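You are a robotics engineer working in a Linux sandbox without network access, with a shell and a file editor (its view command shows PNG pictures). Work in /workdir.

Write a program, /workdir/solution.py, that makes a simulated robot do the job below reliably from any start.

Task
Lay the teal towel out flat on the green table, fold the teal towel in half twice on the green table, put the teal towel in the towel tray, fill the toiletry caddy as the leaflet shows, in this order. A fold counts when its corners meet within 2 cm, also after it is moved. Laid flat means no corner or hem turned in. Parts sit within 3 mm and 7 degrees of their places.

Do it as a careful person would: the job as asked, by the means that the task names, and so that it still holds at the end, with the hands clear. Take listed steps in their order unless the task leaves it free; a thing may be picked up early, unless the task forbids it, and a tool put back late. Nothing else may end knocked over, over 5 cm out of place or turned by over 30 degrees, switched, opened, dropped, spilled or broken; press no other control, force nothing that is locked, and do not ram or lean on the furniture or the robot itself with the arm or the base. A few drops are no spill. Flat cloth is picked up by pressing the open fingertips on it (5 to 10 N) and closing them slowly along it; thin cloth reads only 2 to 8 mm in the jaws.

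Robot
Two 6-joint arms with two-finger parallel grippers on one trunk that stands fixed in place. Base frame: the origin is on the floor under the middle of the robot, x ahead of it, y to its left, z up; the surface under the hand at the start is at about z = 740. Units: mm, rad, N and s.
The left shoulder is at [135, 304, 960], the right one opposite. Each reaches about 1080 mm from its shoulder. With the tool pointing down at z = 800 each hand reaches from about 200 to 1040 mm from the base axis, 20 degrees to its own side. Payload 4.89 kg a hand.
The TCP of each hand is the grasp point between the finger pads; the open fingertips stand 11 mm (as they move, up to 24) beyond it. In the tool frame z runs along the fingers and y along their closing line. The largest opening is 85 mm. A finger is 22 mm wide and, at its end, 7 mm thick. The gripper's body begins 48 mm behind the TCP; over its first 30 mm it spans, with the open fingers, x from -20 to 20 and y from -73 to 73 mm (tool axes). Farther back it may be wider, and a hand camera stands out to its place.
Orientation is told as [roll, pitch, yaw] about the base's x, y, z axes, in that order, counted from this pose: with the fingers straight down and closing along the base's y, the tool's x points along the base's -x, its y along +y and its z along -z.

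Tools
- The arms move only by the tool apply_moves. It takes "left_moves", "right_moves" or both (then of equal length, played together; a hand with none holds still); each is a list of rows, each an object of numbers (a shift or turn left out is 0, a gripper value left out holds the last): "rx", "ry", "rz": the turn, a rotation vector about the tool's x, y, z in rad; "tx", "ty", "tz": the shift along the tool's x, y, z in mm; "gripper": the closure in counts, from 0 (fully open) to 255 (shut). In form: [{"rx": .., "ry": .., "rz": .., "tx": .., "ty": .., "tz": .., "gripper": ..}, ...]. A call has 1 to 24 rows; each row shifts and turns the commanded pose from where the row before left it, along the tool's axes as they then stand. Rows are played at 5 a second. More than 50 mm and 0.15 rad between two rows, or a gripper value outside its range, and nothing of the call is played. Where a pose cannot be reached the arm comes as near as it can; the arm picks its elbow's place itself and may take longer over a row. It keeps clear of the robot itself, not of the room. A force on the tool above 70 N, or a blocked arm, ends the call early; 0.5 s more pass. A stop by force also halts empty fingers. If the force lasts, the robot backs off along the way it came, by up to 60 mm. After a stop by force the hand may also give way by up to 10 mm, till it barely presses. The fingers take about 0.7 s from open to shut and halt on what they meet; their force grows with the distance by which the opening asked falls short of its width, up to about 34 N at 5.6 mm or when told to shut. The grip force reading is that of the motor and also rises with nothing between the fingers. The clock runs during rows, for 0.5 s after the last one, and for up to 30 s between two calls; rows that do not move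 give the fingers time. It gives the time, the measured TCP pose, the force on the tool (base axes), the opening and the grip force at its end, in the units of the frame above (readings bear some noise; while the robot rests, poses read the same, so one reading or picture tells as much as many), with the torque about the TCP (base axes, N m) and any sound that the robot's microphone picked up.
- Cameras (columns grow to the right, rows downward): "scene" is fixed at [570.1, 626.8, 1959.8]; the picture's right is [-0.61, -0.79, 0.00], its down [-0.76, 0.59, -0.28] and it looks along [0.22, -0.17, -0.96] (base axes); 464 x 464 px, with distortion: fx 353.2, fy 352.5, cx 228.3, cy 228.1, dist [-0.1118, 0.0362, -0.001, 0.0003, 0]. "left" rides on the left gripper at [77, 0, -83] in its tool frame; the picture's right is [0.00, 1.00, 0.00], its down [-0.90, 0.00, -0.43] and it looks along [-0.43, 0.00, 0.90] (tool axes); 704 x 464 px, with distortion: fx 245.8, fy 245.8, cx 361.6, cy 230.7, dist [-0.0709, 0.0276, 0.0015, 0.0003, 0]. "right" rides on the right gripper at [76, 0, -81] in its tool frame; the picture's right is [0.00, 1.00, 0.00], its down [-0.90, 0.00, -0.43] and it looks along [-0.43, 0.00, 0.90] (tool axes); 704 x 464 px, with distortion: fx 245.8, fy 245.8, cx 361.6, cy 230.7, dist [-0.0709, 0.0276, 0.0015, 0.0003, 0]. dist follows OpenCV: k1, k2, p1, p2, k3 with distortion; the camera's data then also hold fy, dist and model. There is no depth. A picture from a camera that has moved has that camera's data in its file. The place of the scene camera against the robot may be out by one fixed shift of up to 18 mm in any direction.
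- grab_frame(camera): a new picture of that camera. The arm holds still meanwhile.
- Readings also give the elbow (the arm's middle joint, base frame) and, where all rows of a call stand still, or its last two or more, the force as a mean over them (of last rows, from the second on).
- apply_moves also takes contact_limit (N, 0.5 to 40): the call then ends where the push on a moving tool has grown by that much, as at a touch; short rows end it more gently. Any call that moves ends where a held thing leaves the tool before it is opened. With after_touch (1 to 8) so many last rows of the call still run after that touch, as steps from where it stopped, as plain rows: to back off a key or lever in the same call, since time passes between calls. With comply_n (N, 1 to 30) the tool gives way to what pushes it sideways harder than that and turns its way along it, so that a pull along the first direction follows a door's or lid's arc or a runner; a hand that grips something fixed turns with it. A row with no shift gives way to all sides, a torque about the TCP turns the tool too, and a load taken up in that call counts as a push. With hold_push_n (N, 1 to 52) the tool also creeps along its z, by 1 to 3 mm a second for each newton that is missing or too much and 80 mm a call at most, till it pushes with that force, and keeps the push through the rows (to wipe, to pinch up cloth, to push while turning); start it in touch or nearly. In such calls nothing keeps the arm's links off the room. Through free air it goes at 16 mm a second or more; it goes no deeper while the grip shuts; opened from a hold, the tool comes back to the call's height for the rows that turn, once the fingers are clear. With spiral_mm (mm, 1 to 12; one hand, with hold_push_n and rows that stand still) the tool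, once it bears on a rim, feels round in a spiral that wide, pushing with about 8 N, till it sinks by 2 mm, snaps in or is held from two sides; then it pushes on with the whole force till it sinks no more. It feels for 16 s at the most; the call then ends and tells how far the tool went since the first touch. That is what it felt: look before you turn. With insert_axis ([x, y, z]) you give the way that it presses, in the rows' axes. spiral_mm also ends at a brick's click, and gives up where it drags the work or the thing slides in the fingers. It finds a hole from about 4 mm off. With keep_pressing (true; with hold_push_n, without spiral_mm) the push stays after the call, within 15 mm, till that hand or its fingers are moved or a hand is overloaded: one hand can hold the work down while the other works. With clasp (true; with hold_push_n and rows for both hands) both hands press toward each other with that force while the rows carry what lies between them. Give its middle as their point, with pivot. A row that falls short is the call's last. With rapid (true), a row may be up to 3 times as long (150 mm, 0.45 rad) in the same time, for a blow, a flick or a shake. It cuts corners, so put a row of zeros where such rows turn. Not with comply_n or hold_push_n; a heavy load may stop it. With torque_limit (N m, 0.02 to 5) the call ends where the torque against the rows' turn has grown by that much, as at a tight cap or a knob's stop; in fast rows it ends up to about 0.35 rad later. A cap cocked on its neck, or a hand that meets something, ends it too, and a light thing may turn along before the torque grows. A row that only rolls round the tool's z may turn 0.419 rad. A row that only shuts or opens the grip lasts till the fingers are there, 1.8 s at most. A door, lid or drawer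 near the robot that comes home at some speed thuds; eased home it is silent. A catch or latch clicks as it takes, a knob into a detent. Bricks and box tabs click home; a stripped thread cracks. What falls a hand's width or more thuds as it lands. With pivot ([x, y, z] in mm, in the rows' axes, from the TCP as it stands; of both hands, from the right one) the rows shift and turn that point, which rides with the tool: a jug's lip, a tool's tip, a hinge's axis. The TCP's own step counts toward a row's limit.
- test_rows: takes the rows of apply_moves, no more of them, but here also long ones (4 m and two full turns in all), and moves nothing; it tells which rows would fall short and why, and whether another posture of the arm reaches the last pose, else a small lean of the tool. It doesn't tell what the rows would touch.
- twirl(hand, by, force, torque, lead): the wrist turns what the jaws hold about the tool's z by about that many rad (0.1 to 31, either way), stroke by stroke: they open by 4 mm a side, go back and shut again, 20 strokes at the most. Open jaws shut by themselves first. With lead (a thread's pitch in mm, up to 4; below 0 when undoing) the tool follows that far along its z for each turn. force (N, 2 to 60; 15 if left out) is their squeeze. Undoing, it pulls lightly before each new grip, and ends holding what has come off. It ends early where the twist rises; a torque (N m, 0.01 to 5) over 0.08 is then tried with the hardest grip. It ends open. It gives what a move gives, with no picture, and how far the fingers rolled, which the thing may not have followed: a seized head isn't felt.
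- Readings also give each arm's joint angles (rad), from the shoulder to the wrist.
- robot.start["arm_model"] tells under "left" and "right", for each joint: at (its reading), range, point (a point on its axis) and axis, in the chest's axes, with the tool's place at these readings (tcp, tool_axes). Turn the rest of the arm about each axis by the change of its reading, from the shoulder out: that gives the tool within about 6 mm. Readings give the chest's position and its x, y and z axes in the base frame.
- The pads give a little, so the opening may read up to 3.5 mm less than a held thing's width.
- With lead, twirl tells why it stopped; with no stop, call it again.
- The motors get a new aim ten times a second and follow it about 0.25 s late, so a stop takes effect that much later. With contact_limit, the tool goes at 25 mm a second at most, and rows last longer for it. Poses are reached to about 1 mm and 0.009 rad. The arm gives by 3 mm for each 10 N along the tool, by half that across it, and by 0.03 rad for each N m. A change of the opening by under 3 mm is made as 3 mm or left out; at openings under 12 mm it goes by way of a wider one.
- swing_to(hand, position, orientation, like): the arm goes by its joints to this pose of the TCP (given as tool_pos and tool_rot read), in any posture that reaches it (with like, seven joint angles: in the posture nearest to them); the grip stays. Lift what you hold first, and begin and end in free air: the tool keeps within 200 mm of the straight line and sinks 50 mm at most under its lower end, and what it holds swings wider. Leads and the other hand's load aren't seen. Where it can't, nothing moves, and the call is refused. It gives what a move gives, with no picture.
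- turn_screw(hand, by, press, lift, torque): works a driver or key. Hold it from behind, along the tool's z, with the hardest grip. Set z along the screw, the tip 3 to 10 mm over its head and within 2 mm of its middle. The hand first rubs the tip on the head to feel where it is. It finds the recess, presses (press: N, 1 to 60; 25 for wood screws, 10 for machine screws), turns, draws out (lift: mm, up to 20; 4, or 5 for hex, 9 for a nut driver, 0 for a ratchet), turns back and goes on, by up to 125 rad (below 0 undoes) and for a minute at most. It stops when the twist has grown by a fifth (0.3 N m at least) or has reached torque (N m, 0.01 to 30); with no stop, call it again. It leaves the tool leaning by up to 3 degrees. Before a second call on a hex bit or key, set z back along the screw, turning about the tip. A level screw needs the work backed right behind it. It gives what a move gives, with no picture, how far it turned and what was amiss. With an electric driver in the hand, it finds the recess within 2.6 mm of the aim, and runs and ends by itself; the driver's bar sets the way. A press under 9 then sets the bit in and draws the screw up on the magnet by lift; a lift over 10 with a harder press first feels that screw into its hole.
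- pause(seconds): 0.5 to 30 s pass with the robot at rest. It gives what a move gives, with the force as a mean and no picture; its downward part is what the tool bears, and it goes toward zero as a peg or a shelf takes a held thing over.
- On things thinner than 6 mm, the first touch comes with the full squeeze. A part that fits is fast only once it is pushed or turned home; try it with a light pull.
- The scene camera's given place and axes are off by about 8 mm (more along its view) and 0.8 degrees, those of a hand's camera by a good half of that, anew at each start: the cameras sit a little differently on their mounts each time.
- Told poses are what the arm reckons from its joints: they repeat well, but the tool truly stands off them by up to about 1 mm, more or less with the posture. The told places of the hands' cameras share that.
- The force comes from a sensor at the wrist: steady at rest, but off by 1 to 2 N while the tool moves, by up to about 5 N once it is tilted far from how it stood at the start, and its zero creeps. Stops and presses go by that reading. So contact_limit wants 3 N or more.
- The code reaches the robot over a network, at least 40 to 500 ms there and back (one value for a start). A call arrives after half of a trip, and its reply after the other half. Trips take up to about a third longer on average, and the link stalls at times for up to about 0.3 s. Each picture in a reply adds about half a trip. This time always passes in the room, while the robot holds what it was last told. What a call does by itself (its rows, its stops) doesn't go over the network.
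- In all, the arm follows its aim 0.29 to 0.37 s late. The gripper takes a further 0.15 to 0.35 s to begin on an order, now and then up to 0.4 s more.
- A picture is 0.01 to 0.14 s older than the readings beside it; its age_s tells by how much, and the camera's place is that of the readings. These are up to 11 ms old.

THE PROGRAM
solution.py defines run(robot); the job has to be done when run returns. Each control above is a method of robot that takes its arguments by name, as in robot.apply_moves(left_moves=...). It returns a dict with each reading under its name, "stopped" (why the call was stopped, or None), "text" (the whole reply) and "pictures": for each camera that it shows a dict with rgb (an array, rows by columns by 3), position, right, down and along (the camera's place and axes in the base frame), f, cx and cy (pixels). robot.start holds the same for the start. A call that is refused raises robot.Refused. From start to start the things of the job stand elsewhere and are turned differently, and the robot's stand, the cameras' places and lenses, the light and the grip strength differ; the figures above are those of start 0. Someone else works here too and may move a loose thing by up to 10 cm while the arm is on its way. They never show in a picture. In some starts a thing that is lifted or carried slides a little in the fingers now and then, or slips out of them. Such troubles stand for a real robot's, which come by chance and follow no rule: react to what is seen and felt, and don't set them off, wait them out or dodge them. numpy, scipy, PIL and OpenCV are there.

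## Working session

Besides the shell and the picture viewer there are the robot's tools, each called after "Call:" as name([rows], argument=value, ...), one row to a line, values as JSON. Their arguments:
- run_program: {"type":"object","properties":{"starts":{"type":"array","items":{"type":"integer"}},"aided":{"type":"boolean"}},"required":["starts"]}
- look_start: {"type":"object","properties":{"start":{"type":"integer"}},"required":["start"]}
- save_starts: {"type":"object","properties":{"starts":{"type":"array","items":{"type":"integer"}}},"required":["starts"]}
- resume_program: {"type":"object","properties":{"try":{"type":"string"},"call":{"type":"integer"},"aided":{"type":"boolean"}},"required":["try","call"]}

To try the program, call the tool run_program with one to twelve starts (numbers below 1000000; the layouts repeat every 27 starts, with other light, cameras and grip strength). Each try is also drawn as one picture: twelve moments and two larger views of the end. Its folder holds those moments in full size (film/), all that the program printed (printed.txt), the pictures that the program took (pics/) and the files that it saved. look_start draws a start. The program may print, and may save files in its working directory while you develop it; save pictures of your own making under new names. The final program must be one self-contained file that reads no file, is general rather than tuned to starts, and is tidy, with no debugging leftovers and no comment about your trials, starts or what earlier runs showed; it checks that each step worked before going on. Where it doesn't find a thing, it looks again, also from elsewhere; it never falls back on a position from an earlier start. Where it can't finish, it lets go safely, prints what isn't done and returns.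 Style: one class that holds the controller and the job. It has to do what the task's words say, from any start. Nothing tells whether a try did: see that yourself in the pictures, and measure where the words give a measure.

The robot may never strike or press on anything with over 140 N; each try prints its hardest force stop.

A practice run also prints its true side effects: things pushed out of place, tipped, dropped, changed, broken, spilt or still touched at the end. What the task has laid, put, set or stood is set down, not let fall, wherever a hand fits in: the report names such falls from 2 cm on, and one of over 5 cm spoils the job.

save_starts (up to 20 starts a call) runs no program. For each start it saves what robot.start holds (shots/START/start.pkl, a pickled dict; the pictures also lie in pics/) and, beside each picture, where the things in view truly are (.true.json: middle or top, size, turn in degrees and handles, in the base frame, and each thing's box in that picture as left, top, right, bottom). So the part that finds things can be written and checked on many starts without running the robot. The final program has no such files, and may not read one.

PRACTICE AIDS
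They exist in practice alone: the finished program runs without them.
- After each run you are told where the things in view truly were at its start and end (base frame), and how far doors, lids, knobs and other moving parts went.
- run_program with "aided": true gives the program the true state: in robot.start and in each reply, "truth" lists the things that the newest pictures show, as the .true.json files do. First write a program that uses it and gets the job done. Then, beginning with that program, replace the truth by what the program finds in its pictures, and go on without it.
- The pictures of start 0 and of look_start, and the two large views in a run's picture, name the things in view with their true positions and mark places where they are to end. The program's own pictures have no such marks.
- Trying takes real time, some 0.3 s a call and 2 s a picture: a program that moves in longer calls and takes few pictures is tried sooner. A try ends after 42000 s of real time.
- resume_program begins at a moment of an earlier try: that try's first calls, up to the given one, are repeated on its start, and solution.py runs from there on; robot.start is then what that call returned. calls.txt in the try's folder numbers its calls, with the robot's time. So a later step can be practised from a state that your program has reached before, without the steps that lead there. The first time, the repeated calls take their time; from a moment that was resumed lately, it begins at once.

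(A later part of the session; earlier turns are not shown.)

Call:
run_program(starts=[0,7,13,22,26,18,1,12,20,15,16,9], aided=true)

```text
start 0: the program ran to its end; ended at 818 s after 298 calls; force stops 0; side effects: none; picture: runs/031_start0/film.png
truly, at the start (base frame, mm): teal towel middle [816.0, 455.0, 764.0], its own corners [[929.0, 456.0, 743.0], [792.0, 402.0, 742.0], [774.0, 332.0, 749.0], [836.0, 606.0, 746.0]], 26% lying open; green table top [958.0, 315.0, 740.0], turned -135.0 degrees; towel tray inside top [1087.0, 709.0, 746.0], turned -140.0 degrees; toiletry caddy middle [656.0, 150.0, 759.0], turned -135.0 degrees; shampoo bottle middle [634.0, 284.0, 787.0], turned -135.0 degrees; conditioner bottle middle [497.0, 162.0, 787.0], turned -158.0 degrees; shower gel bottle middle [578.0, 228.0, 787.0], turned -135.0 degrees; body lotion bottle middle [460.0, 209.0, 787.0], turned -175.0 degrees; soap dish middle [585.0, 333.0, 759.0], turned -135.0 degrees; lavender soap middle [535.0, 383.0, 758.0], turned -135.0 degrees; cotton bud pot middle [533.0, 260.0, 774.0], turned -112.0 degrees; pot lid middle [456.0, 320.0, 757.0], turned -138.0 degrees; lip balm tin middle [400.0, 268.0, 760.0], turned -82.0 degrees; toiletries board middle [580.0, 226.0, 744.0], turned -135.0 degrees
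truly, at the end (base frame, mm): teal towel middle [905.0, 424.0, 754.0], its own corners [[1031.0, 491.0, 744.0], [881.0, 302.0, 748.0], [817.0, 256.0, 746.0], [984.0, 522.0, 743.0]], 34% lying open; green table top [958.0, 315.0, 740.0], turned -135.0 degrees; towel tray inside top [1087.0, 709.0, 746.0], turned -140.0 degrees; toiletry caddy middle [684.0, 174.0, 759.0], turned -135.0 degrees; shampoo bottle middle [634.0, 284.0, 787.0], turned -135.0 degrees; conditioner bottle middle [497.0, 162.0, 787.0], turned -157.0 degrees; shower gel bottle middle [578.0, 228.0, 787.0], turned -135.0 degrees; body lotion bottle middle [460.0, 209.0, 787.0], turned -175.0 degrees; soap dish middle [585.0, 333.0, 759.0], turned -135.0 degrees; lavender soap middle [535.0, 383.0, 758.0], turned -135.0 degrees; cotton bud pot middle [533.0, 260.0, 774.0], turned -112.0 degrees; pot lid middle [456.0, 320.0, 757.0], turned -138.0 degrees; lip balm tin middle [400.0, 268.0, 760.0], turned -82.0 degrees
RESULT variant 0
RESULT MOVED #203 toiletry caddy [14.0, 11.0, 0.0]
RESULT MOVED #263 toiletry caddy [14.0, 13.0, 0.0]
FAILED the towel does not lie folded in its tray

start 7: the program ran to its end; ended at 1060 s after 384 calls; force stops 0; side effects: none; picture: runs/031_start7/film.png
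truly, at the start (base frame, mm): teal towel middle [816.0, 455.0, 764.0], its own corners [[929.0, 456.0, 743.0], [792.0, 402.0, 742.0], [774.0, 332.0, 749.0], [836.0, 606.0, 746.0]], 26% lying open; green table top [958.0, 315.0, 740.0], turned -135.0 degrees; towel tray inside top [1061.0, 731.0, 746.0], turned -135.0 degrees; toiletry caddy middle [651.0, 149.0, 759.0], turned -133.0 degrees; shampoo bottle middle [625.0, 282.0, 787.0], turned -133.0 degrees; conditioner bottle middle [494.0, 172.0, 787.0], turned -76.0 degrees; shower gel bottle middle [563.0, 243.0, 787.0], turned -153.0 degrees; body lotion bottle middle [466.0, 215.0, 787.0], turned -133.0 degrees; soap dish middle [574.0, 330.0, 759.0], turned -133.0 degrees; lavender soap middle [523.0, 378.0, 758.0], turned -133.0 degrees; cotton bud pot middle [520.0, 272.0, 774.0], turned -133.0 degrees; pot lid middle [455.0, 313.0, 757.0], turned -53.0 degrees; lip balm tin middle [415.0, 263.0, 760.0], turned -133.0 degrees; toiletries board middle [572.0, 223.0, 744.0], turned -133.0 degrees
truly, at the end (base frame, mm): teal towel middle [877.0, 390.0, 752.0], its own corners [[948.0, 459.0, 792.0], [898.0, 240.0, 743.0], [789.0, 165.0, 758.0], [921.0, 466.0, 743.0]], 40% lying open; green table top [958.0, 315.0, 740.0], turned -135.0 degrees; towel tray inside top [1061.0, 731.0, 746.0], turned -135.0 degrees; toiletry caddy middle [637.0, 146.0, 759.0], turned -135.0 degrees; shampoo bottle middle [622.0, 276.0, 787.0], turned -135.0 degrees; conditioner bottle middle [487.0, 170.0, 787.0], turned -78.0 degrees; shower gel bottle middle [559.0, 238.0, 787.0], turned -155.0 degrees; body lotion bottle middle [460.0, 214.0, 787.0], turned -136.0 degrees; soap dish middle [573.0, 325.0, 759.0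], turned -136.0 degrees; lavender soap middle [524.0, 375.0, 758.0], turned -136.0 degrees; cotton bud pot middle [517.0, 270.0, 774.0], turned -136.0 degrees; pot lid middle [454.0, 313.0, 757.0], turned -56.0 degrees; lip balm tin middle [411.0, 265.0, 760.0], turned -136.0 degrees
RESULT variant 3
RESULT MOVED #146 toiletry caddy [-5.0, -3.0, 0.0]
RESULT MOVED #306 toiletry caddy [5.0, 8.0, 0.0]
RESULT MOVED #350 toiletry caddy [-14.0, -8.0, 0.0]
RESULT MOVED #350 shampoo bottle [-3.0, -6.0, 0.0]
RESULT MOVED #350 conditioner bottle [-7.0, -2.0, 0.0]
RESULT MOVED #350 shower gel bottle [-4.0, -5.0, 0.0]
RESULT MOVED #350 body lotion bottle [-6.0, -1.0, 0.0]
RESULT MOVED #350 soap dish [-1.0, -5.0, 0.0]
RESULT MOVED #350 lavender soap [1.0, -3.0, 0.0]
RESULT MOVED #350 cotton bud pot [-3.0, -2.0, 0.0]
RESULT MOVED #350 lip balm tin [-4.0, 2.0, 0.0]
RESULT MOVED #350 toiletries board [-5.0, -5.0, 0.0]
FAILED the towel does not lie folded in its tray

start 13: the program ran to its end; ended at 1380 s after 430 calls; force stops 0; side effects: none; picture: runs/031_start13/film.png
truly, at the start (base frame, mm): teal towel middle [816.0, 455.0, 764.0], its own corners [[929.0, 456.0, 743.0], [792.0, 402.0, 742.0], [774.0, 332.0, 749.0], [836.0, 606.0, 746.0]], 26% lying open; green table top [958.0, 315.0, 740.0], turned -135.0 degrees; towel tray inside top [1056.0, 699.0, 746.0], turned -130.0 degrees; toiletry caddy middle [656.0, 150.0, 759.0], turned -135.0 degrees; shampoo bottle middle [634.0, 284.0, 787.0], turned -135.0 degrees; conditioner bottle middle [426.0, 168.0, 755.0], turned -54.0 degrees; shower gel bottle middle [578.0, 228.0, 787.0], turned -135.0 degrees; body lotion bottle middle [543.0, 182.0, 787.0], turned 100.0 degrees; soap dish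 middle [585.0, 333.0, 759.0], turned -135.0 degrees; lavender soap middle [535.0, 383.0, 758.0], turned -135.0 degrees; cotton bud pot middle [529.0, 277.0, 774.0], turned -135.0 degrees; pot lid middle [474.0, 338.0, 757.0], turned -75.0 degrees; lip balm tin middle [431.0, 257.0, 760.0], turned 171.0 degrees; toiletries board middle [580.0, 226.0, 744.0], turned -135.0 degrees
truly, at the end (base frame, mm): teal towel middle [839.0, 388.0, 755.0], its own corners [[837.0, 386.0, 743.0], [936.0, 261.0, 743.0], [992.0, 386.0, 743.0], [659.0, 514.0, 743.0]], 43% lying open; green table top [958.0, 315.0, 740.0], turned -135.0 degrees; towel tray inside top [1056.0, 699.0, 746.0], turned -130.0 degrees; toiletry caddy middle [656.0, 150.0, 759.0], turned -135.0 degrees; shampoo bottle middle [634.0, 284.0, 787.0], turned -135.0 degrees; conditioner bottle middle [426.0, 168.0, 755.0], turned -54.0 degrees; shower gel bottle middle [578.0, 228.0, 787.0], turned -135.0 degrees; body lotion bottle middle [543.0, 182.0, 787.0], turned 100.0 degrees; soap dish middle [585.0, 333.0, 759.0], turned -135.0 degrees; lavender soap middle [535.0, 383.0, 758.0], turned -135.0 degrees; cotton bud pot middle [529.0, 277.0, 774.0], turned -135.0 degrees; pot lid middle [474.0, 338.0, 757.0], turned -75.0 degrees; lip balm tin middle [431.0, 257.0, 760.0], turned 171.0 degrees
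RESULT variant 4
FAILED the towel does not lie folded in its tray

start 22: the program ran to its end; ended at 1158 s after 387 calls; force stops 0; side effects: none; picture: runs/031_start22/film.png
truly, at the start (base frame, mm): teal towel middle [816.0, 455.0, 764.0], its own corners [[929.0, 456.0, 743.0], [792.0, 402.0, 742.0], [774.0, 332.0, 749.0], [836.0, 606.0, 746.0]], 26% lying open; green table top [958.0, 315.0, 740.0], turned -135.0 degrees; towel tray inside top [1060.0, 661.0, 746.0], turned -118.0 degrees; toiletry caddy middle [714.0, 178.0, 759.0], turned 64.0 degrees; shampoo bottle middle [634.0, 284.0, 787.0], turned -135.0 degrees; conditioner bottle middle [543.0, 116.0, 787.0], turned -21.0 degrees; shower gel bottle middle [578.0, 228.0, 787.0], turned -135.0 degrees; body lotion bottle middle [491.0, 226.0, 787.0], turned -167.0 degrees; soap dish middle [585.0, 333.0, 759.0], turned -135.0 degrees; lavender soap middle [525.0, 383.0, 758.0], turned 160.0 degrees; cotton bud pot middle [529.0, 277.0, 774.0], turned -135.0 degrees; pot lid middle [479.0, 327.0, 757.0], turned -135.0 degrees; lip balm tin middle [454.0, 272.0, 760.0], turned -59.0 degrees; toiletries board middle [580.0, 226.0, 744.0], turned -135.0 degrees
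truly, at the end (base frame, mm): teal towel middle [942.0, 379.0, 756.0], its own corners [[858.0, 204.0, 743.0], [897.0, 454.0, 743.0], [921.0, 448.0, 771.0], [952.0, 239.0, 743.0]], 31% lying open; green table top [958.0, 315.0, 740.0], turned -135.0 degrees; towel tray inside top [1060.0, 661.0, 746.0], turned -118.0 degrees; toiletry caddy middle [714.0, 178.0, 759.0], turned 64.0 degrees; shampoo bottle middle [634.0, 284.0, 787.0], turned -135.0 degrees; conditioner bottle middle [543.0, 116.0, 787.0], turned -21.0 degrees; shower gel bottle middle [578.0, 228.0, 787.0], turned -135.0 degrees; body lotion bottle middle [491.0, 226.0, 787.0], turned -167.0 degrees; soap dish middle [585.0, 333.0, 759.0], turned -135.0 degrees; lavender soap middle [525.0, 383.0, 758.0], turned 160.0 degrees; cotton bud pot middle [529.0, 277.0, 774.0], turned -135.0 degrees; pot lid middle [479.0, 327.0, 757.0], turned -135.0 degrees; lip balm tin middle [454.0, 272.0, 760.0], turned -59.0 degrees
RESULT variant 1
FAILED the towel does not lie folded in its tray

start 26: the program ran to its end; ended at 1205 s after 421 calls; force stops 0; side effects: none; picture: runs/031_start26/film.png
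truly, at the start (base frame, mm): teal towel middle [816.0, 455.0, 764.0], its own corners [[929.0, 457.0, 743.0], [792.0, 402.0, 742.0], [774.0, 332.0, 749.0], [836.0, 606.0, 746.0]], 26% lying open; green table top [958.0, 315.0, 740.0], turned -135.0 degrees; towel tray inside top [1080.0, 692.0, 746.0], turned -143.0 degrees; toiletry caddy middle [656.0, 150.0, 759.0], turned -135.0 degrees; shampoo bottle middle [634.0, 284.0, 787.0], turned -135.0 degrees; conditioner bottle middle [495.0, 97.0, 755.0], turned -37.0 degrees; shower gel bottle middle [578.0, 228.0, 787.0], turned -135.0 degrees; body lotion bottle middle [462.0, 205.0, 787.0], turned 77.0 degrees; soap dish middle [585.0, 333.0, 759.0], turned -135.0 degrees; lavender soap middle [535.0, 383.0, 758.0], turned -135.0 degrees; cotton bud pot middle [486.0, 341.0, 774.0], turned 41.0 degrees; pot lid middle [443.0, 298.0, 757.0], turned 148.0 degrees; lip balm tin middle [414.0, 238.0, 760.0], turned 131.0 degrees; toiletries board middle [580.0, 226.0, 744.0], turned -135.0 degrees
truly, at the end (base frame, mm): teal towel middle [823.0, 375.0, 755.0], its own corners [[707.0, 415.0, 743.0], [815.0, 397.0, 789.0], [932.0, 421.0, 751.0], [770.0, 512.0, 753.0]], 29% lying open; green table top [958.0, 315.0, 740.0], turned -135.0 degrees; towel tray inside top [1080.0, 692.0, 746.0], turned -143.0 degrees; toiletry caddy middle [656.0, 150.0, 759.0], turned -135.0 degrees; shampoo bottle middle [634.0, 284.0, 787.0], turned -135.0 degrees; conditioner bottle middle [495.0, 97.0, 755.0], turned -37.0 degrees; shower gel bottle middle [578.0, 228.0, 787.0], turned -135.0 degrees; body lotion bottle middle [462.0, 205.0, 787.0], turned 77.0 degrees; soap dish middle [585.0, 333.0, 759.0], turned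 -135.0 degrees; lavender soap middle [535.0, 383.0, 758.0], turned -135.0 degrees; cotton bud pot middle [486.0, 341.0, 774.0], turned 41.0 degrees; pot lid middle [443.0, 298.0, 757.0], turned 148.0 degrees; lip balm tin middle [414.0, 238.0, 760.0], turned 131.0 degrees
RESULT variant 2
FAILED the towel does not lie folded in its tray

start 18: the program ran to its end; ended at 1058 s after 366 calls; force stops 0; side effects: none; picture: runs/031_start18/film.png
truly, at the start (base frame, mm): teal towel middle [816.0, 455.0, 764.0], its own corners [[929.0, 456.0, 743.0], [792.0, 402.0, 742.0], [774.0, 332.0, 749.0], [836.0, 606.0, 746.0]], 26% lying open; green table top [958.0, 315.0, 740.0], turned -135.0 degrees; towel tray inside top [1056.0, 618.0, 746.0], turned -154.0 degrees; toiletry caddy middle [656.0, 150.0, 759.0], turned -135.0 degrees; shampoo bottle middle [634.0, 284.0, 787.0], turned -135.0 degrees; conditioner bottle middle [523.0, 172.0, 787.0], turned -135.0 degrees; shower gel bottle middle [582.0, 241.0, 787.0], turned -173.0 degrees; body lotion bottle middle [473.0, 221.0, 787.0], turned -135.0 degrees; soap dish middle [585.0, 333.0, 759.0], turned -135.0 degrees; lavender soap middle [500.0, 371.0, 758.0], turned -156.0 degrees; cotton bud pot middle [529.0, 277.0, 774.0], turned -135.0 degrees; pot lid middle [470.0, 301.0, 757.0], turned 59.0 degrees; lip balm tin middle [407.0, 252.0, 760.0], turned -51.0 degrees; toiletries board middle [580.0, 226.0, 744.0], turned -135.0 degrees
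truly, at the end (base frame, mm): teal towel middle [811.0, 391.0, 744.0], its own corners [[841.0, 154.0, 747.0], [577.0, 397.0, 748.0], [753.0, 636.0, 746.0], [1047.0, 345.0, 753.0]], 88% lying open; green table top [958.0, 315.0, 740.0], turned -135.0 degrees; towel tray inside top [1056.0, 618.0, 746.0], turned -154.0 degrees; toiletry caddy middle [656.0, 150.0, 759.0], turned -135.0 degrees; shampoo bottle middle [634.0, 284.0, 787.0], turned -135.0 degrees; conditioner bottle middle [523.0, 172.0, 787.0], turned -135.0 degrees; shower gel bottle middle [582.0, 241.0, 787.0], turned -173.0 degrees; body lotion bottle middle [473.0, 221.0, 787.0], turned -135.0 degrees; soap dish middle [585.0, 333.0, 759.0], turned -135.0 degrees; lavender soap middle [500.0, 371.0, 758.0], turned -156.0 degrees; cotton bud pot middle [529.0, 277.0, 774.0], turned -135.0 degrees; pot lid middle [470.0, 301.0, 757.0], turned 59.0 degrees; lip balm tin middle [407.0, 252.0, 760.0], turned -51.0 degrees
RESULT variant 5
FAILED the towel does not lie folded in its tray

start 1: the program ran to its end; ended at 1071 s after 335 calls; force stops 0; side effects: none; picture: runs/031_start1/film.png
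truly, at the start (base frame, mm): teal towel middle [851.0, 278.0, 765.0], its own corners [[964.0, 280.0, 743.0], [827.0, 225.0, 742.0], [810.0, 155.0, 750.0], [864.0, 405.0, 777.0]], 26% lying open; green table top [993.0, 138.0, 740.0], turned -135.0 degrees; towel tray inside top [1042.0, 469.0, 746.0], turned -111.0 degrees; toiletry caddy middle [656.0, -51.0, 759.0], turned -134.0 degrees; shampoo bottle middle [670.0, 107.0, 787.0], turned -135.0 degrees; conditioner bottle middle [558.0, -5.0, 787.0], turned -135.0 degrees; shower gel bottle middle [600.0, 67.0, 787.0], turned 122.0 degrees; body lotion bottle middle [506.0, 14.0, 787.0], turned 58.0 degrees; soap dish middle [620.0, 156.0, 759.0], turned -135.0 degrees; lavender soap middle [571.0, 206.0, 758.0], turned -135.0 degrees; cotton bud pot middle [554.0, 105.0, 774.0], turned 158.0 degrees; pot lid middle [515.0, 150.0, 757.0], turned -135.0 degrees; lip balm tin middle [453.0, 126.0, 760.0], turned 142.0 degrees; toiletries board middle [615.0, 50.0, 744.0], turned -135.0 degrees
truly, at the end (base frame, mm): teal towel middle [837.0, 216.0, 745.0], its own corners [[818.0, 460.0, 743.0], [1080.0, 163.0, 751.0], [869.0, -35.0, 746.0], [590.0, 268.0, 743.0]], 97% lying open; green table top [993.0, 138.0, 740.0], turned -135.0 degrees; towel tray inside top [1028.0, 430.0, 746.0], turned -109.0 degrees; toiletry caddy middle [656.0, -51.0, 759.0], turned -134.0 degrees; shampoo bottle middle [670.0, 107.0, 787.0], turned -135.0 degrees; conditioner bottle middle [558.0, -5.0, 787.0], turned -135.0 degrees; shower gel bottle middle [600.0, 67.0, 787.0], turned 122.0 degrees; body lotion bottle middle [506.0, 14.0, 787.0], turned 58.0 degrees; soap dish middle [620.0, 156.0, 759.0], turned -135.0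 degrees; lavender soap middle [571.0, 206.0, 758.0], turned -135.0 degrees; cotton bud pot middle [554.0, 105.0, 774.0], turned 158.0 degrees; pot lid middle [515.0, 150.0, 757.0], turned -135.0 degrees; lip balm tin middle [453.0, 126.0, 760.0], turned 142.0 degrees
RESULT variant 1
RESULT flat t1041
FAILED the towel does not lie folded in its tray

start 12: the program ran to its end; ended at 785 s after 263 calls; force stops 0; side effects: none; picture: runs/031_start12/film.png
truly, at the start (base frame, mm): teal towel middle [851.0, 278.0, 764.0], its own corners [[964.0, 280.0, 743.0], [827.0, 225.0, 742.0], [810.0, 155.0, 749.0], [872.0, 429.0, 746.0]], 26% lying open; green table top [993.0, 138.0, 740.0], turned -135.0 degrees; towel tray inside top [1104.0, 468.0, 746.0], turned -163.0 degrees; toiletry caddy middle [726.0, 9.0, 759.0], turned 47.0 degrees; shampoo bottle middle [670.0, 107.0, 787.0], turned -135.0 degrees; conditioner bottle middle [578.0, -52.0, 787.0], turned -100.0 degrees; shower gel bottle middle [614.0, 51.0, 787.0], turned -135.0 degrees; body lotion bottle middle [507.0, 21.0, 787.0], turned 30.0 degrees; soap dish middle [620.0, 156.0, 759.0], turned -135.0 degrees; lavender soap middle [571.0, 206.0, 758.0], turned -135.0 degrees; cotton bud pot middle [564.0, 100.0, 774.0], turned -135.0 degrees; pot lid middle [515.0, 150.0, 757.0], turned -135.0 degrees; lip balm tin middle [463.0, 105.0, 760.0], turned 67.0 degrees; toiletries board middle [615.0, 49.0, 744.0], turned -135.0 degrees
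truly, at the end (base frame, mm): teal towel middle [942.0, 210.0, 757.0], its own corners [[880.0, 324.0, 743.0], [881.0, 211.0, 758.0], [943.0, 130.0, 743.0], [817.0, 301.0, 748.0]], 27% lying open; green table top [993.0, 138.0, 740.0], turned -135.0 degrees; towel tray inside top [1120.0, 477.0, 746.0], turned -162.0 degrees; toiletry caddy middle [726.0, 9.0, 759.0], turned 47.0 degrees; shampoo bottle middle [670.0, 107.0, 787.0], turned -135.0 degrees; conditioner bottle middle [578.0, -52.0, 787.0], turned -100.0 degrees; shower gel bottle middle [614.0, 51.0, 787.0], turned -135.0 degrees; body lotion bottle middle [507.0, 21.0, 787.0], turned 30.0 degrees; soap dish middle [620.0, 156.0, 759.0], turned -135.0 degrees; lavender soap middle [571.0, 206.0, 758.0], turned -135.0 degrees; cotton bud pot middle [564.0, 100.0, 774.0], turned -135.0 degrees; pot lid middle [515.0, 150.0, 757.0], turned -135.0 degrees; lip balm tin middle [463.0, 105.0, 760.0], turned 67.0 degrees
RESULT variant 2
FAILED the towel does not lie folded in its tray

start 20: the program ran to its end; ended at 1112 s after 384 calls; force stops 0; side effects: none; picture: runs/031_start20/film.png
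truly, at the start (base frame, mm): teal towel middle [887.0, 243.0, 764.0], its own corners [[1000.0, 244.0, 743.0], [863.0, 190.0, 742.0], [845.0, 120.0, 750.0], [903.0, 384.0, 761.0]], 26% lying open; green table top [1029.0, 103.0, 740.0], turned -135.0 degrees; towel tray inside top [1095.0, 436.0, 746.0], turned -113.0 degrees; toiletry caddy middle [721.0, -70.0, 759.0], turned -137.0 degrees; shampoo bottle middle [703.0, 64.0, 787.0], turned -137.0 degrees; conditioner bottle middle [588.0, -44.0, 787.0], turned -137.0 degrees; shower gel bottle middle [416.0, 26.0, 755.0], turned 132.0 degrees; body lotion bottle middle [523.0, -12.0, 787.0], turned -132.0 degrees; soap dish middle [655.0, 115.0, 759.0], turned -137.0 degrees; lavender soap middle [669.0, 18.0, 758.0], turned -62.0 degrees; cotton bud pot middle [598.0, 61.0, 774.0], turned -137.0 degrees; pot lid middle [550.0, 112.0, 757.0], turned -137.0 degrees; lip balm tin middle [518.0, 63.0, 760.0], turned -165.0 degrees; toiletries board middle [647.0, 9.0, 744.0], turned -137.0 degrees
truly, at the end (base frame, mm): teal towel middle [905.0, -108.0, 769.0], its own corners [[940.0, -139.0, 743.0], [904.0, -200.0, 797.0], [824.0, -198.0, 743.0], [925.0, -5.0, 747.0]], 18% lying open; green table top [1029.0, 103.0, 740.0], turned -135.0 degrees; towel tray inside top [1108.0, 471.0, 746.0], turned -116.0 degrees; toiletry caddy middle [721.0, -70.0, 759.0], turned -137.0 degrees; shampoo bottle middle [703.0, 64.0, 787.0], turned -137.0 degrees; conditioner bottle middle [588.0, -44.0, 787.0], turned -137.0 degrees; shower gel bottle middle [416.0, 26.0, 755.0], turned 132.0 degrees; body lotion bottle middle [523.0, -12.0, 787.0], turned -132.0 degrees; soap dish middle [655.0, 115.0, 759.0], turned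 -137.0 degrees; lavender soap middle [669.0, 18.0, 758.0], turned -62.0 degrees; cotton bud pot middle [598.0, 61.0, 774.0], turned -137.0 degrees; pot lid middle [550.0, 112.0, 757.0], turned -137.0 degrees; lip balm tin middle [518.0, 63.0, 760.0], turned -165.0 degrees
RESULT variant 5
FAILED the towel does not lie folded in its tray

start 15: the program ran to its end; ended at 1044 s after 353 calls; force stops 0; side effects: none; picture: runs/031_start15/film.png
truly, at the start (base frame, mm): teal towel middle [887.0, 242.0, 764.0], its own corners [[1000.0, 244.0, 743.0], [863.0, 189.0, 742.0], [845.0, 120.0, 749.0], [907.0, 394.0, 746.0]], 26% lying open; green table top [1029.0, 103.0, 740.0], turned -135.0 degrees; towel tray inside top [1115.0, 445.0, 746.0], turned -162.0 degrees; toiletry caddy middle [763.0, -48.0, 759.0], turned -145.0 degrees; shampoo bottle middle [685.0, 39.0, 787.0], turned 114.0 degrees; conditioner bottle middle [578.0, -52.0, 787.0], turned -107.0 degrees; shower gel bottle middle [625.0, -13.0, 787.0], turned 1.0 degrees; body lotion bottle middle [549.0, 31.0, 787.0], turned -157.0 degrees; soap dish middle [649.0, 116.0, 759.0], turned -137.0 degrees; lavender soap middle [582.0, 155.0, 758.0], turned 118.0 degrees; cotton bud pot middle [591.0, 62.0, 774.0], turned -137.0 degrees; pot lid middle [543.0, 113.0, 757.0], turned -137.0 degrees; lip balm tin middle [485.0, 59.0, 760.0], turned -137.0 degrees; toiletries board middle [640.0, 9.0, 744.0], turned -137.0 degrees
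truly, at the end (base frame, mm): teal towel middle [1035.0, 218.0, 756.0], its own corners [[983.0, 275.0, 761.0], [905.0, 140.0, 743.0], [1099.0, 13.0, 743.0], [1073.0, 250.0, 752.0]], 40% lying open; green table top [1029.0, 103.0, 740.0], turned -135.0 degrees; towel tray inside top [1121.0, 453.0, 746.0], turned -161.0 degrees; toiletry caddy middle [763.0, -90.0, 759.0], turned -125.0 degrees; shampoo bottle middle [685.0, 39.0, 787.0], turned 114.0 degrees; conditioner bottle middle [578.0, -52.0, 787.0], turned -107.0 degrees; shower gel bottle middle [625.0, -13.0, 787.0], turned 1.0 degrees; body lotion bottle middle [549.0, 31.0, 787.0], turned -157.0 degrees; soap dish middle [649.0, 116.0, 759.0], turned -137.0 degrees; lavender soap middle [582.0, 155.0, 758.0], turned 118.0 degrees; cotton bud pot middle [591.0, 62.0, 774.0], turned -137.0 degrees; pot lid middle [543.0, 113.0, 757.0], turned -137.0 degrees; lip balm tin middle [485.0, 59.0, 760.0], turned -137.0 degrees
RESULT variant 4
RESULT MOVED #163 toiletry caddy [12.0, -28.0, 5.0]
RESULT MOVED #164 toiletry caddy [-11.0, -15.0, -3.0]
RESULT #345 hardest press of base, trunk or arm so far: 80 N
FAILED the towel does not lie folded in its tray

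start 16: the program ran to its end; ended at 1285 s after 416 calls; force stops 0; side effects: none; picture: runs/031_start16/film.png
truly, at the start (base frame, mm): teal towel middle [887.0, 243.0, 764.0], its own corners [[1000.0, 244.0, 743.0], [863.0, 190.0, 742.0], [845.0, 120.0, 749.0], [907.0, 394.0, 746.0]], 26% lying open; green table top [1029.0, 103.0, 740.0], turned -135.0 degrees; towel tray inside top [1111.0, 481.0, 746.0], turned -115.0 degrees; toiletry caddy middle [679.0, -137.0, 759.0], turned -140.0 degrees; shampoo bottle middle [655.0, 110.0, 787.0], turned 79.0 degrees; conditioner bottle middle [623.0, -23.0, 787.0], turned -148.0 degrees; shower gel bottle middle [789.0, -22.0, 787.0], turned -44.0 degrees; body lotion bottle middle [518.0, -4.0, 787.0], turned -161.0 degrees; soap dish middle [600.0, 60.0, 759.0], turned 53.0 degrees; lavender soap middle [606.0, 171.0, 758.0], turned -135.0 degrees; cotton bud pot middle [729.0, 11.0, 774.0], turned 41.0 degrees; pot lid middle [535.0, 110.0, 757.0], turned -161.0 degrees; lip balm tin middle [494.0, 59.0, 760.0], turned -135.0 degrees; toiletries board middle [651.0, 14.0, 744.0], turned -135.0 degrees
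truly, at the end (base frame, mm): teal towel middle [889.0, 210.0, 753.0], its own corners [[914.0, 213.0, 742.0], [1034.0, 48.0, 743.0], [975.0, 60.0, 743.0], [803.0, 301.0, 746.0]], 39% lying open; green table top [1029.0, 103.0, 740.0], turned -135.0 degrees; towel tray inside top [1111.0, 481.0, 746.0], turned -115.0 degrees; toiletry caddy middle [679.0, -137.0, 759.0], turned -140.0 degrees; shampoo bottle middle [655.0, 110.0, 787.0], turned 79.0 degrees; conditioner bottle middle [623.0, -23.0, 787.0], turned -148.0 degrees; shower gel bottle middle [789.0, -22.0, 787.0], turned -44.0 degrees; body lotion bottle middle [518.0, -4.0, 787.0], turned -161.0 degrees; soap dish middle [600.0, 60.0, 759.0], turned 53.0 degrees; lavender soap middle [606.0, 171.0, 758.0], turned -135.0 degrees; cotton bud pot middle [729.0, 11.0, 774.0], turned 41.0 degrees; pot lid middle [535.0, 110.0, 757.0], turned -161.0 degrees; lip balm tin middle [494.0, 59.0, 760.0], turned -135.0 degrees
RESULT variant 3
FAILED the towel does not lie folded in its tray

start 9: the program ran to its end; ended at 1224 s after 406 calls; force stops 0; side effects: none; picture: runs/031_start9/film.png
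truly, at the start (base frame, mm): teal towel middle [851.0, 349.0, 764.0], its own corners [[964.0, 350.0, 743.0], [827.0, 296.0, 742.0], [810.0, 226.0, 749.0], [872.0, 500.0, 746.0]], 26% lying open; green table top [993.0, 209.0, 740.0], turned -135.0 degrees; towel tray inside top [1063.0, 575.0, 746.0], turned -137.0 degrees; toiletry caddy middle [670.0, -3.0, 759.0], turned 135.0 degrees; shampoo bottle middle [670.0, 178.0, 787.0], turned -135.0 degrees; conditioner bottle middle [430.0, 167.0, 787.0], turned -70.0 degrees; shower gel bottle middle [614.0, 122.0, 787.0], turned -135.0 degrees; body lotion bottle middle [518.0, 103.0, 787.0], turned -35.0 degrees; soap dish middle [620.0, 227.0, 759.0], turned -135.0 degrees; lavender soap middle [571.0, 277.0, 758.0], turned -135.0 degrees; cotton bud pot middle [564.0, 171.0, 774.0], turned -135.0 degrees; pot lid middle [506.0, 235.0, 757.0], turned 156.0 degrees; lip balm tin middle [465.0, 124.0, 760.0], turned 33.0 degrees; toiletries board middle [615.0, 120.0, 744.0], turned -135.0 degrees
truly, at the end (base frame, mm): teal towel middle [875.0, 264.0, 759.0], its own corners [[780.0, 385.0, 743.0], [960.0, 191.0, 743.0], [980.0, 148.0, 743.0], [790.0, 270.0, 743.0]], 28% lying open; green table top [993.0, 209.0, 740.0], turned -135.0 degrees; towel tray inside top [1063.0, 575.0, 746.0], turned -137.0 degrees; toiletry caddy middle [670.0, -3.0, 759.0], turned 135.0 degrees; shampoo bottle middle [670.0, 178.0, 787.0], turned -135.0 degrees; conditioner bottle middle [430.0, 167.0, 787.0], turned -70.0 degrees; shower gel bottle middle [614.0, 122.0, 787.0], turned -135.0 degrees; body lotion bottle middle [518.0, 103.0, 787.0], turned -35.0 degrees; soap dish middle [620.0, 227.0, 759.0], turned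 -135.0 degrees; lavender soap middle [571.0, 277.0, 758.0], turned -135.0 degrees; cotton bud pot middle [564.0, 171.0, 774.0], turned -135.0 degrees; pot lid middle [506.0, 235.0, 757.0], turned 156.0 degrees; lip balm tin middle [465.0, 124.0, 760.0], turned 33.0 degrees
RESULT variant 0
FAILED the towel does not lie folded in its tray
```

```bash
cd /workdir; cat > dev/lg.sh <<'EOF'
#!/bin/bash
grep -v "caddy\|force on the tool\|flatspot\|hardest\|stops so far" /workdir/runs/$1/log.txt | sed 's/ open [0-9.]*//; s/ top [0-9]*//; s/^\(#[0-9]*\) t[0-9]* /\1 /' | cut -c1-${2:-130}
EOF
chmod +x dev/lg.sh; dev/lg.sh 031_start9 | head -90
```

```text
RESULT variant 0
#15 cal right [670.4  -3.8 769.5 135. ] [-6.7 -0.4 -0.3  0.5 -0.   0.3] 0.97
#28 cal left [669.8  -3.8 768.9 135.2] [ 1.2 -2.2  6.7  0.2 -0.2 -0.1] 0.96
#38 table [ -8.9 421.2] 44.88 z 739.9
#38 parts 9
#42 SEE (70,301,3) (-65,242,2) (-127,280,9) (111,130,6)
      area 0.256 box (208,212) room 73 (-55,171)f16 (-104,161)f22 (-124,278)f36 (-47,286)f24 (63,300)f25 (66,307)f22 (91,239)f25 (
#46 pinch l(99,140,3) o6.1
#49  carry l(-281,484,559) | (-243,412,324) (-352,546,67) (-376,488,169) (-280,483,557)
#51  carry l(182,228,169) | (98,279,4) (-203,394,10) (-42,285,6) (182,226,168)
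#54 tail (-197,426) f18 in -48 d 460
#56  carry l(96,276,31) | (97,280,3) (-203,394,9) (-41,285,6) (95,274,30)
#58  letgo (97,280,3) (-203,394,9) (-41,285,6) (101,285,43)
#63 pinch l(-186,414,4) o2.9
#66  carry l(-281,483,560) | (-210,451,211) (-278,500,579) (-275,521,286) (-383,521,98)
#68  carry l(183,227,170) | (-31,292,3) (201,245,178) (77,264,3) (-136,474,3)
#70 tail (-138,483) f20 in -58 d 445
#72  carry l(95,276,31) | (-31,292,3) (79,256,34) (77,263,2) (-135,473,3)
#74  letgo (-31,292,3) (33,299,14) (77,263,3) (-135,473,3)
#78 pinch l(-128,469,4) o6.7
#81  carry l(-281,481,561) | (-292,529,311) (-230,485,59) (-360,436,180) (-288,488,553)
#83  carry l(181,227,168) | (19,336,14) (-168,453,5) (-132,308,6) (175,235,159)
#85 tail (-168,454) f5 in -21 d 449
#89 pinch r(-139,444,7) o0.0
the fingers did not catch the towel
#98  letgo (-19,298,4) (-109,108,3) (-16,232,3) (2,358,3)
#102 SEE (-19,298,4) (-109,108,3) (-16,232,3) (2,358,3)
      area 0.352 box (194,328) room 46 (-180,112)f20 (-78,441)f10 (2,359)f7 (-36,295)f30 (10,196)f7 (-112,113)f17
#107 pinch l(-13,202,6) o5.2
    #108 stopped in row 3 (left hand): the held thing left the tool; the comman | stopped in row 3 (left hand): the held thing lef
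#110  carry l(-282,482,560) | (-18,297,5) (-104,110,3) (-13,232,3) (2,358,3)
the towel slipped from the fingers
#118 SEE (-18,297,5) (-104,110,3) (-13,232,3) (2,358,3)
      area 0.347 box (191,331) room 54 (-170,110)f23 (-75,436)f18 (1,359)f8 (-34,296)f23 (18,201)f6
#122 pinch l(-15,358,7) o5.5
#126  carry l(-282,481,562) | (-366,514,306) (-260,551,80) (-262,437,206) (-287,493,553)
#128  carry l(183,227,171) | (72,191,5) (-118,510,5) (-110,300,3) (182,236,157)
#130 tail (-119,513) f6 in -21 d 449
#132  carry l(96,276,31) | (73,191,4) (-118,511,5) (-110,300,3) (100,277,19)
#134  letgo (73,191,4) (-118,511,5) (-110,300,3) (103,276,31)
#138 pinch l(-102,509,6) o5.5
#141  carry l(-281,481,560) | (-260,462,185) (-279,483,564) (-329,527,297) (-277,542,69)
#143  carry l(182,228,168) | (-62,405,3) (184,228,172) (8,177,12) (-145,472,14)
#145 tail (-130,506) f17 in -68 d 450
#147  carry l(96,276,30) | (-62,405,3) (93,275,34) (9,176,12) (-144,472,14)
#149  letgo (-62,405,3) (67,314,25) (9,176,12) (-143,472,14)
#153 pinch l(-122,490,7) o6.1
#156  carry l(-281,481,560) | (-287,514,363) (-244,466,79) (-296,446,167) (-287,461,564)
#158  carry l(183,226,171) | (95,314,43) (-170,378,3) (-123,320,9) (171,215,185)
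#160 tail (-170,378) f5 in -8 d 421
#162  carry l(96,276,30) | (101,311,24) (-170,378,3) (-123,320,9) (86,265,47)
#164  letgo (103,311,24) (-170,378,3) (-123,320,9) (57,266,23)
#168 pinch l(-154,376,3) o6.4
#171  carry l(-282,482,561) | (-359,442,207) (-280,483,560) (-309,517,304) (-261,538,75)
#173  carry l(183,225,170) | (-127,296,3) (184,225,170) (84,189,12) (-124,507,13)
#175 tail (-125,510) f7 in -19 d 453
#177  carry l(96,276,32) | (-126,295,3) (96,279,31) (83,188,11) (-124,507,13)
#179  letgo (-126,295,3) (83,256,36) (84,188,11) (-124,507,13)
no diagonal of the towel was found
#187 SEE (-126,295,3) (83,256,36) (84,188,11) (-124,507,13)
      area 0.458 box (216,392) room -2 (78,194)f14 (-127,296)f4 (-126,511)f5 (-79,534)f8 (197,279)f12 (126,197)f15
#191 pinch l(-102,504,8) o0.0
the fingers did not catch the towel
#199 SEE (-136,301,3) (81,262,35) (86,190,11) (-125,516,6)
      area 0.457 box (217,393) room 8 (81,195)f14 (-136,301)f4 (-126,517)f7 (-81,539)f8 (190,299)f12 (125,201)f18
#203 pinch l(-109,513,8) o3.2
#206  carry l(-283,483,560) | (-250,407,324) (-345,521,60) (-248,475,176) (-284,483,559)
#208  carry l(181,226,169) | (179,377,3) (-191,465,8) (-65,278,3) (180,226,168)
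#210 tail (-193,468) f6 in -46 d 477
#214 pinch r(-171,447,5) o0.0
the fingers did not catch the towel
#223  letgo (-14,370,3) (-156,156,5) (-70,222,11) (-39,360,19)
#227 SEE (-14,370,3) (-156,156,5) (-70,222,11) (-39,360,19)
      area 0.423 box (192,374) room 39 (-133,441)f10 (-22,465)f9 (42,362)f9 (-149,106)f7
#232 pinch l(-36,432,6) o4.1
#235  carry l(-284,477,559) | (-340,496,392) (-306,529,109) (-258,446,163) (-268,432,521)
#237  carry l(184,223,169) | (180,300,34) (-95,441,9) (-6,288,3) (186,172,163)
#239 tail (-129,415) f9 in -11 d 404
#241  carry l(95,270,30) | (182,281,41) (-95,441,9) (-5,287,3) (83,211,34)
#243  letgo (180,275,44) (-94,441,9) (-5,287,3) (51,221,41)
#247 pinch l(-112,412,9) o7.5
#250  carry l(-283,475,560) | (-229,511,173) (-294,441,540) (-280,462,443) (-291,553,129)
#252  carry l(183,222,168) | (16,389,6) (200,183,125) (169,214,39) (-122,434,9)
#254 tail (-122,436) f6 in -56 d 408
#256  carry l(96,270,31) | (16,389,6) (121,215,13) (154,211,4) (-121,433,9)
#258  letgo (16,389,6) (139,219,3) (153,212,7) (-121,433,9)
#263 pinch l(-111,424,3) o6.1
#267  carry l(-280,476,561) | (-347,498,291) (-323,563,75) (-279,498,191) (-282,468,565)
#269  carry l(183,219,171) | (107,143,3) (-95,493,11) (-97,335,4) (180,217,179)
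#271 tail (-130,473) f10 in -15 d 438
```

```bash
cd /workdir; for s in 0 7 13 22 26 18 1 12 20 15 16 9; do echo "== $s"; grep -v "^#\|^ \|RESULT" runs/031_start$s/log.txt | sort | uniq -c | sort -rn | head -6; grep " tail " runs/031_start$s/log.txt | sed 's/.* tail //' | tr '\n' ';' | cut -c1-420; echo; done
```

```text
== 0
      6 the fingers did not catch the towel
      1 the towel slipped from the fingers
      1 no diagonal of the towel was found
      1 FAILED the towel does not lie folded in its tray
(-220,435) f23 in -46 d 449;(-175,512) f22 in -58 d 451;(-182,459) f4 in -16 d 428;(-157,511) f17 in -67 d 439;(-161,377) f6 in 11 d 375;(-127,407) f25 in -49 d 364;(-235,395) f33 in 1 d 446;(-113,423) f5 in -70 d 352;(-224,341) f9 in 0 d 415;(-144,356) f7 in 2 d 349;

== 7
      6 the fingers did not catch the towel
      1 the towel slipped from the fingers
      1 no diagonal of the towel was found
      1 FAILED the towel does not lie folded in its tray
(-187,486) f5 in -23 d 460;(-181,473) f6 in -45 d 447;(-140,400) f5 in -31 d 372;(-251,403) f15 in -26 d 464;(-241,411) f31 in -18 d 456;(-203,476) f5 in -51 d 457;(5,232) f18 in -29 d 231;(-111,373) f30 in -39 d 348;(-112,357) f29 in -28 d 336;(-124,435) f19 in -51 d 379;(-243,430) f10 in -36 d 470;(-247,370) f20 in -19 d 456;(-138,386) f15 in -16 d 369;(-247,389) f14 in -22 d 459;(-139,524) f33 in -48 d 442;(-227,4

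== 13
      5 the fingers did not catch the towel
      3 the towel slipped from the fingers
      1 FAILED the towel does not lie folded in its tray
(-235,431) f10 in -32 d 457;(-193,496) f5 in -75 d 454;(-231,421) f25 in -24 d 459;(-189,517) f13 in -60 d 474;(-175,488) f4 in -17 d 446;(-141,465) f6 in -58 d 410;(-263,448) f7 in -35 d 496;(-117,382) f4 in -21 d 351;(-189,455) f14 in -13 d 440;(-139,422) f15 in -13 d 387;(-76,355) f28 in -35 d 304;(-175,409) f9 in 5 d 402;(-194,452) f6 in -14 d 435;(-243,415) f7 in 0 d 459;(-154,519) f7 in -54 d 449;(-210,475) f6 

== 22
      6 the fingers did not catch the towel
      1 the towel slipped from the fingers
      1 no diagonal of the towel was found
      1 FAILED the towel does not lie folded in its tray
(-217,477) f4 in -13 d 460;(-146,488) f22 in -47 d 422;(-195,472) f7 in -40 d 451;(-219,451) f3 in -16 d 460;(-113,429) f4 in -22 d 368;(-192,536) f4 in -49 d 483;(-181,440) f4 in -8 d 424;(-204,433) f31 in -22 d 440;(-134,561) f9 in -89 d 454;(-191,508) f20 in -61 d 464;(-152,481) f20 in -31 d 410;(-104,488) f12 in -56 d 380;(-172,544) f8 in -56 d 460;(-149,396) f10 in 15 d 380;(-108,491) f13 in -58 d 393;

== 26
      6 the fingers did not catch the towel
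      1 a corner of the towel is not where it should be
      1 FAILED the towel does not lie folded in its tray
(-201,492) f11 in -45 d 463;(-199,440) f6 in -14 d 437;(-155,363) f14 in -21 d 368;(-211,407) f6 in -36 d 432;(-162,535) f4 in -51 d 461;(-231,431) f7 in -39 d 458;(-124,507) f8 in -67 d 419;(-208,475) f5 in -43 d 460;(-110,437) f20 in -28 d 368;(-125,472) f5 in -60 d 395;(-179,506) f4 in -15 d 457;(-14,457) f5 in -35 d 321;(-198,465) f8 in 1 d 447;(-209,360) f4 in -34 d 413;(-252,431) f4 in -16 d 475;(-221,499) f9 i

== 18
      6 the fingers did not catch the towel
      1 the towel slipped from the fingers
      1 FAILED the towel does not lie folded in its tray
(-191,501) f4 in -25 d 461;(-226,470) f8 in -44 d 468;(-145,408) f8 in -45 d 388;(-216,472) f17 in -18 d 473;(-199,480) f3 in -14 d 466;(-130,374) f5 in -21 d 362;(-191,452) f4 in -18 d 443;(-169,381) f7 in 3 d 396;(-170,430) f4 in -22 d 409;(-225,472) f5 in -41 d 473;(-117,448) f12 in -46 d 386;(-144,354) f5 in 12 d 358;(-127,475) f5 in -70 d 402;(-228,456) f4 in -29 d 468;

== 1
      5 the fingers did not catch the towel
      1 no diagonal of the towel was found
      1 a corner of the towel is not where it should be
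      1 FAILED the towel does not lie folded in its tray
(-56,255) f20 in -13 d 365;(-111,355) f17 in -48 d 437;(-75,403) f5 in -8 d 426;(-35,531) f9 in -60 d 473;(-79,408) f5 in -7 d 432;(-74,488) f5 in -47 d 471;(-104,344) f5 in 1 d 428;(-121,359) f6 in 15 d 449;(-113,290) f14 in -8 d 422;(-97,375) f9 in -34 d 432;(-121,405) f23 in -57 d 468;(-142,389) f6 in -48 d 475;

== 12
      6 the fingers did not catch the towel
      1 the towel slipped from the fingers
      1 a corner of the towel is not where it should be
      1 FAILED the towel does not lie folded in its tray
(-108,479) f3 in -49 d 469;(-20,364) f3 in -50 d 350;(-87,485) f4 in -47 d 461;(-86,467) f4 in -75 d 449;(-4,439) f31 in -47 d 378;(-99,459) f4 in -43 d 452;(-97,446) f5 in -43 d 443;

== 20
      6 the fingers did not catch the towel
      1 the towel slipped from the fingers
      1 no diagonal of the towel was found
      1 FAILED the towel does not lie folded in its tray
(-69,285) f28 in -18 d 349;(-63,472) f5 in -57 d 422;(-84,492) f18 in -53 d 450;(-107,452) f4 in -46 d 443;(-34,259) f11 in 41 d 320;(-108,379) f17 in -2 d 415;(-132,438) f5 in -19 d 462;(-38,500) f10 in -49 d 433;(-161,387) f19 in -42 d 463;(-133,392) f4 in -11 d 441;(71,312) f5 in -50 d 257;(79,251) f75 in -167 d 228;(-143,344) f14 in -36 d 427;(-149,432) f30 in -14 d 467;(-169,330) f22 in 25 d 444;(-24,243) f8 in 

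== 15
      7 the fingers did not catch the towel
      1 FAILED the towel does not lie folded in its tray
(-163,467) f19 in -49 d 459;(-148,417) f5 in -30 d 426;(-192,420) f8 in -36 d 462;(-85,465) f8 in -45 d 394;(-145,483) f6 in -42 d 446;(-213,421) f11 in -3 d 480;(-184,404) f11 in -2 d 440;(-189,466) f5 in -12 d 470;(-134,503) f3 in -52 d 453;(-139,452) f16 in -47 d 421;(-163,505) f5 in -26 d 467;(-127,438) f17 in -23 d 415;(-31,551) f17 in -48 d 417;

== 16
      7 the fingers did not catch the towel
      1 the towel slipped from the fingers
      1 FAILED the towel does not lie folded in its tray
(-129,416) f4 in -17 d 443;(-161,376) f9 in -21 d 445;(-80,410) f4 in -34 d 391;(-104,491) f6 in -22 d 453;(-45,383) f5 in -47 d 358;(-103,410) f14 in -21 d 413;(-157,361) f5 in -16 d 438;(84,377) f12 in -85 d 272;(-98,340) f4 in -55 d 380;(-146,457) f3 in -44 d 469;(-91,425) f4 in -39 d 406;(-154,417) f4 in -17 d 454;(-10,380) f11 in -17 d 326;(-182,432) f4 in -41 d 482;(-100,321) f21 in -3 d 378;(-66,445) f33 in -7

== 9
      4 the fingers did not catch the towel
      2 no diagonal of the towel was found
      1 the towel slipped from the fingers
      1 a corner of the towel is not where it should be
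      1 FAILED the towel does not lie folded in its tray
(-197,426) f18 in -48 d 460;(-138,483) f20 in -58 d 445;(-168,454) f5 in -21 d 449;(-119,513) f6 in -21 d 449;(-130,506) f17 in -68 d 450;(-170,378) f5 in -8 d 421;(-125,510) f7 in -19 d 453;(-193,468) f6 in -46 d 477;(-129,415) f9 in -11 d 404;(-122,436) f6 in -56 d 408;(-130,473) f10 in -15 d 438;(-151,345) f6 in 32 d 393;(-149,286) f30 in -13 d 378;(-167,466) f3 in -44 d 459;(-81,488) f5 in -50 d 413;(-125,483) f5
```

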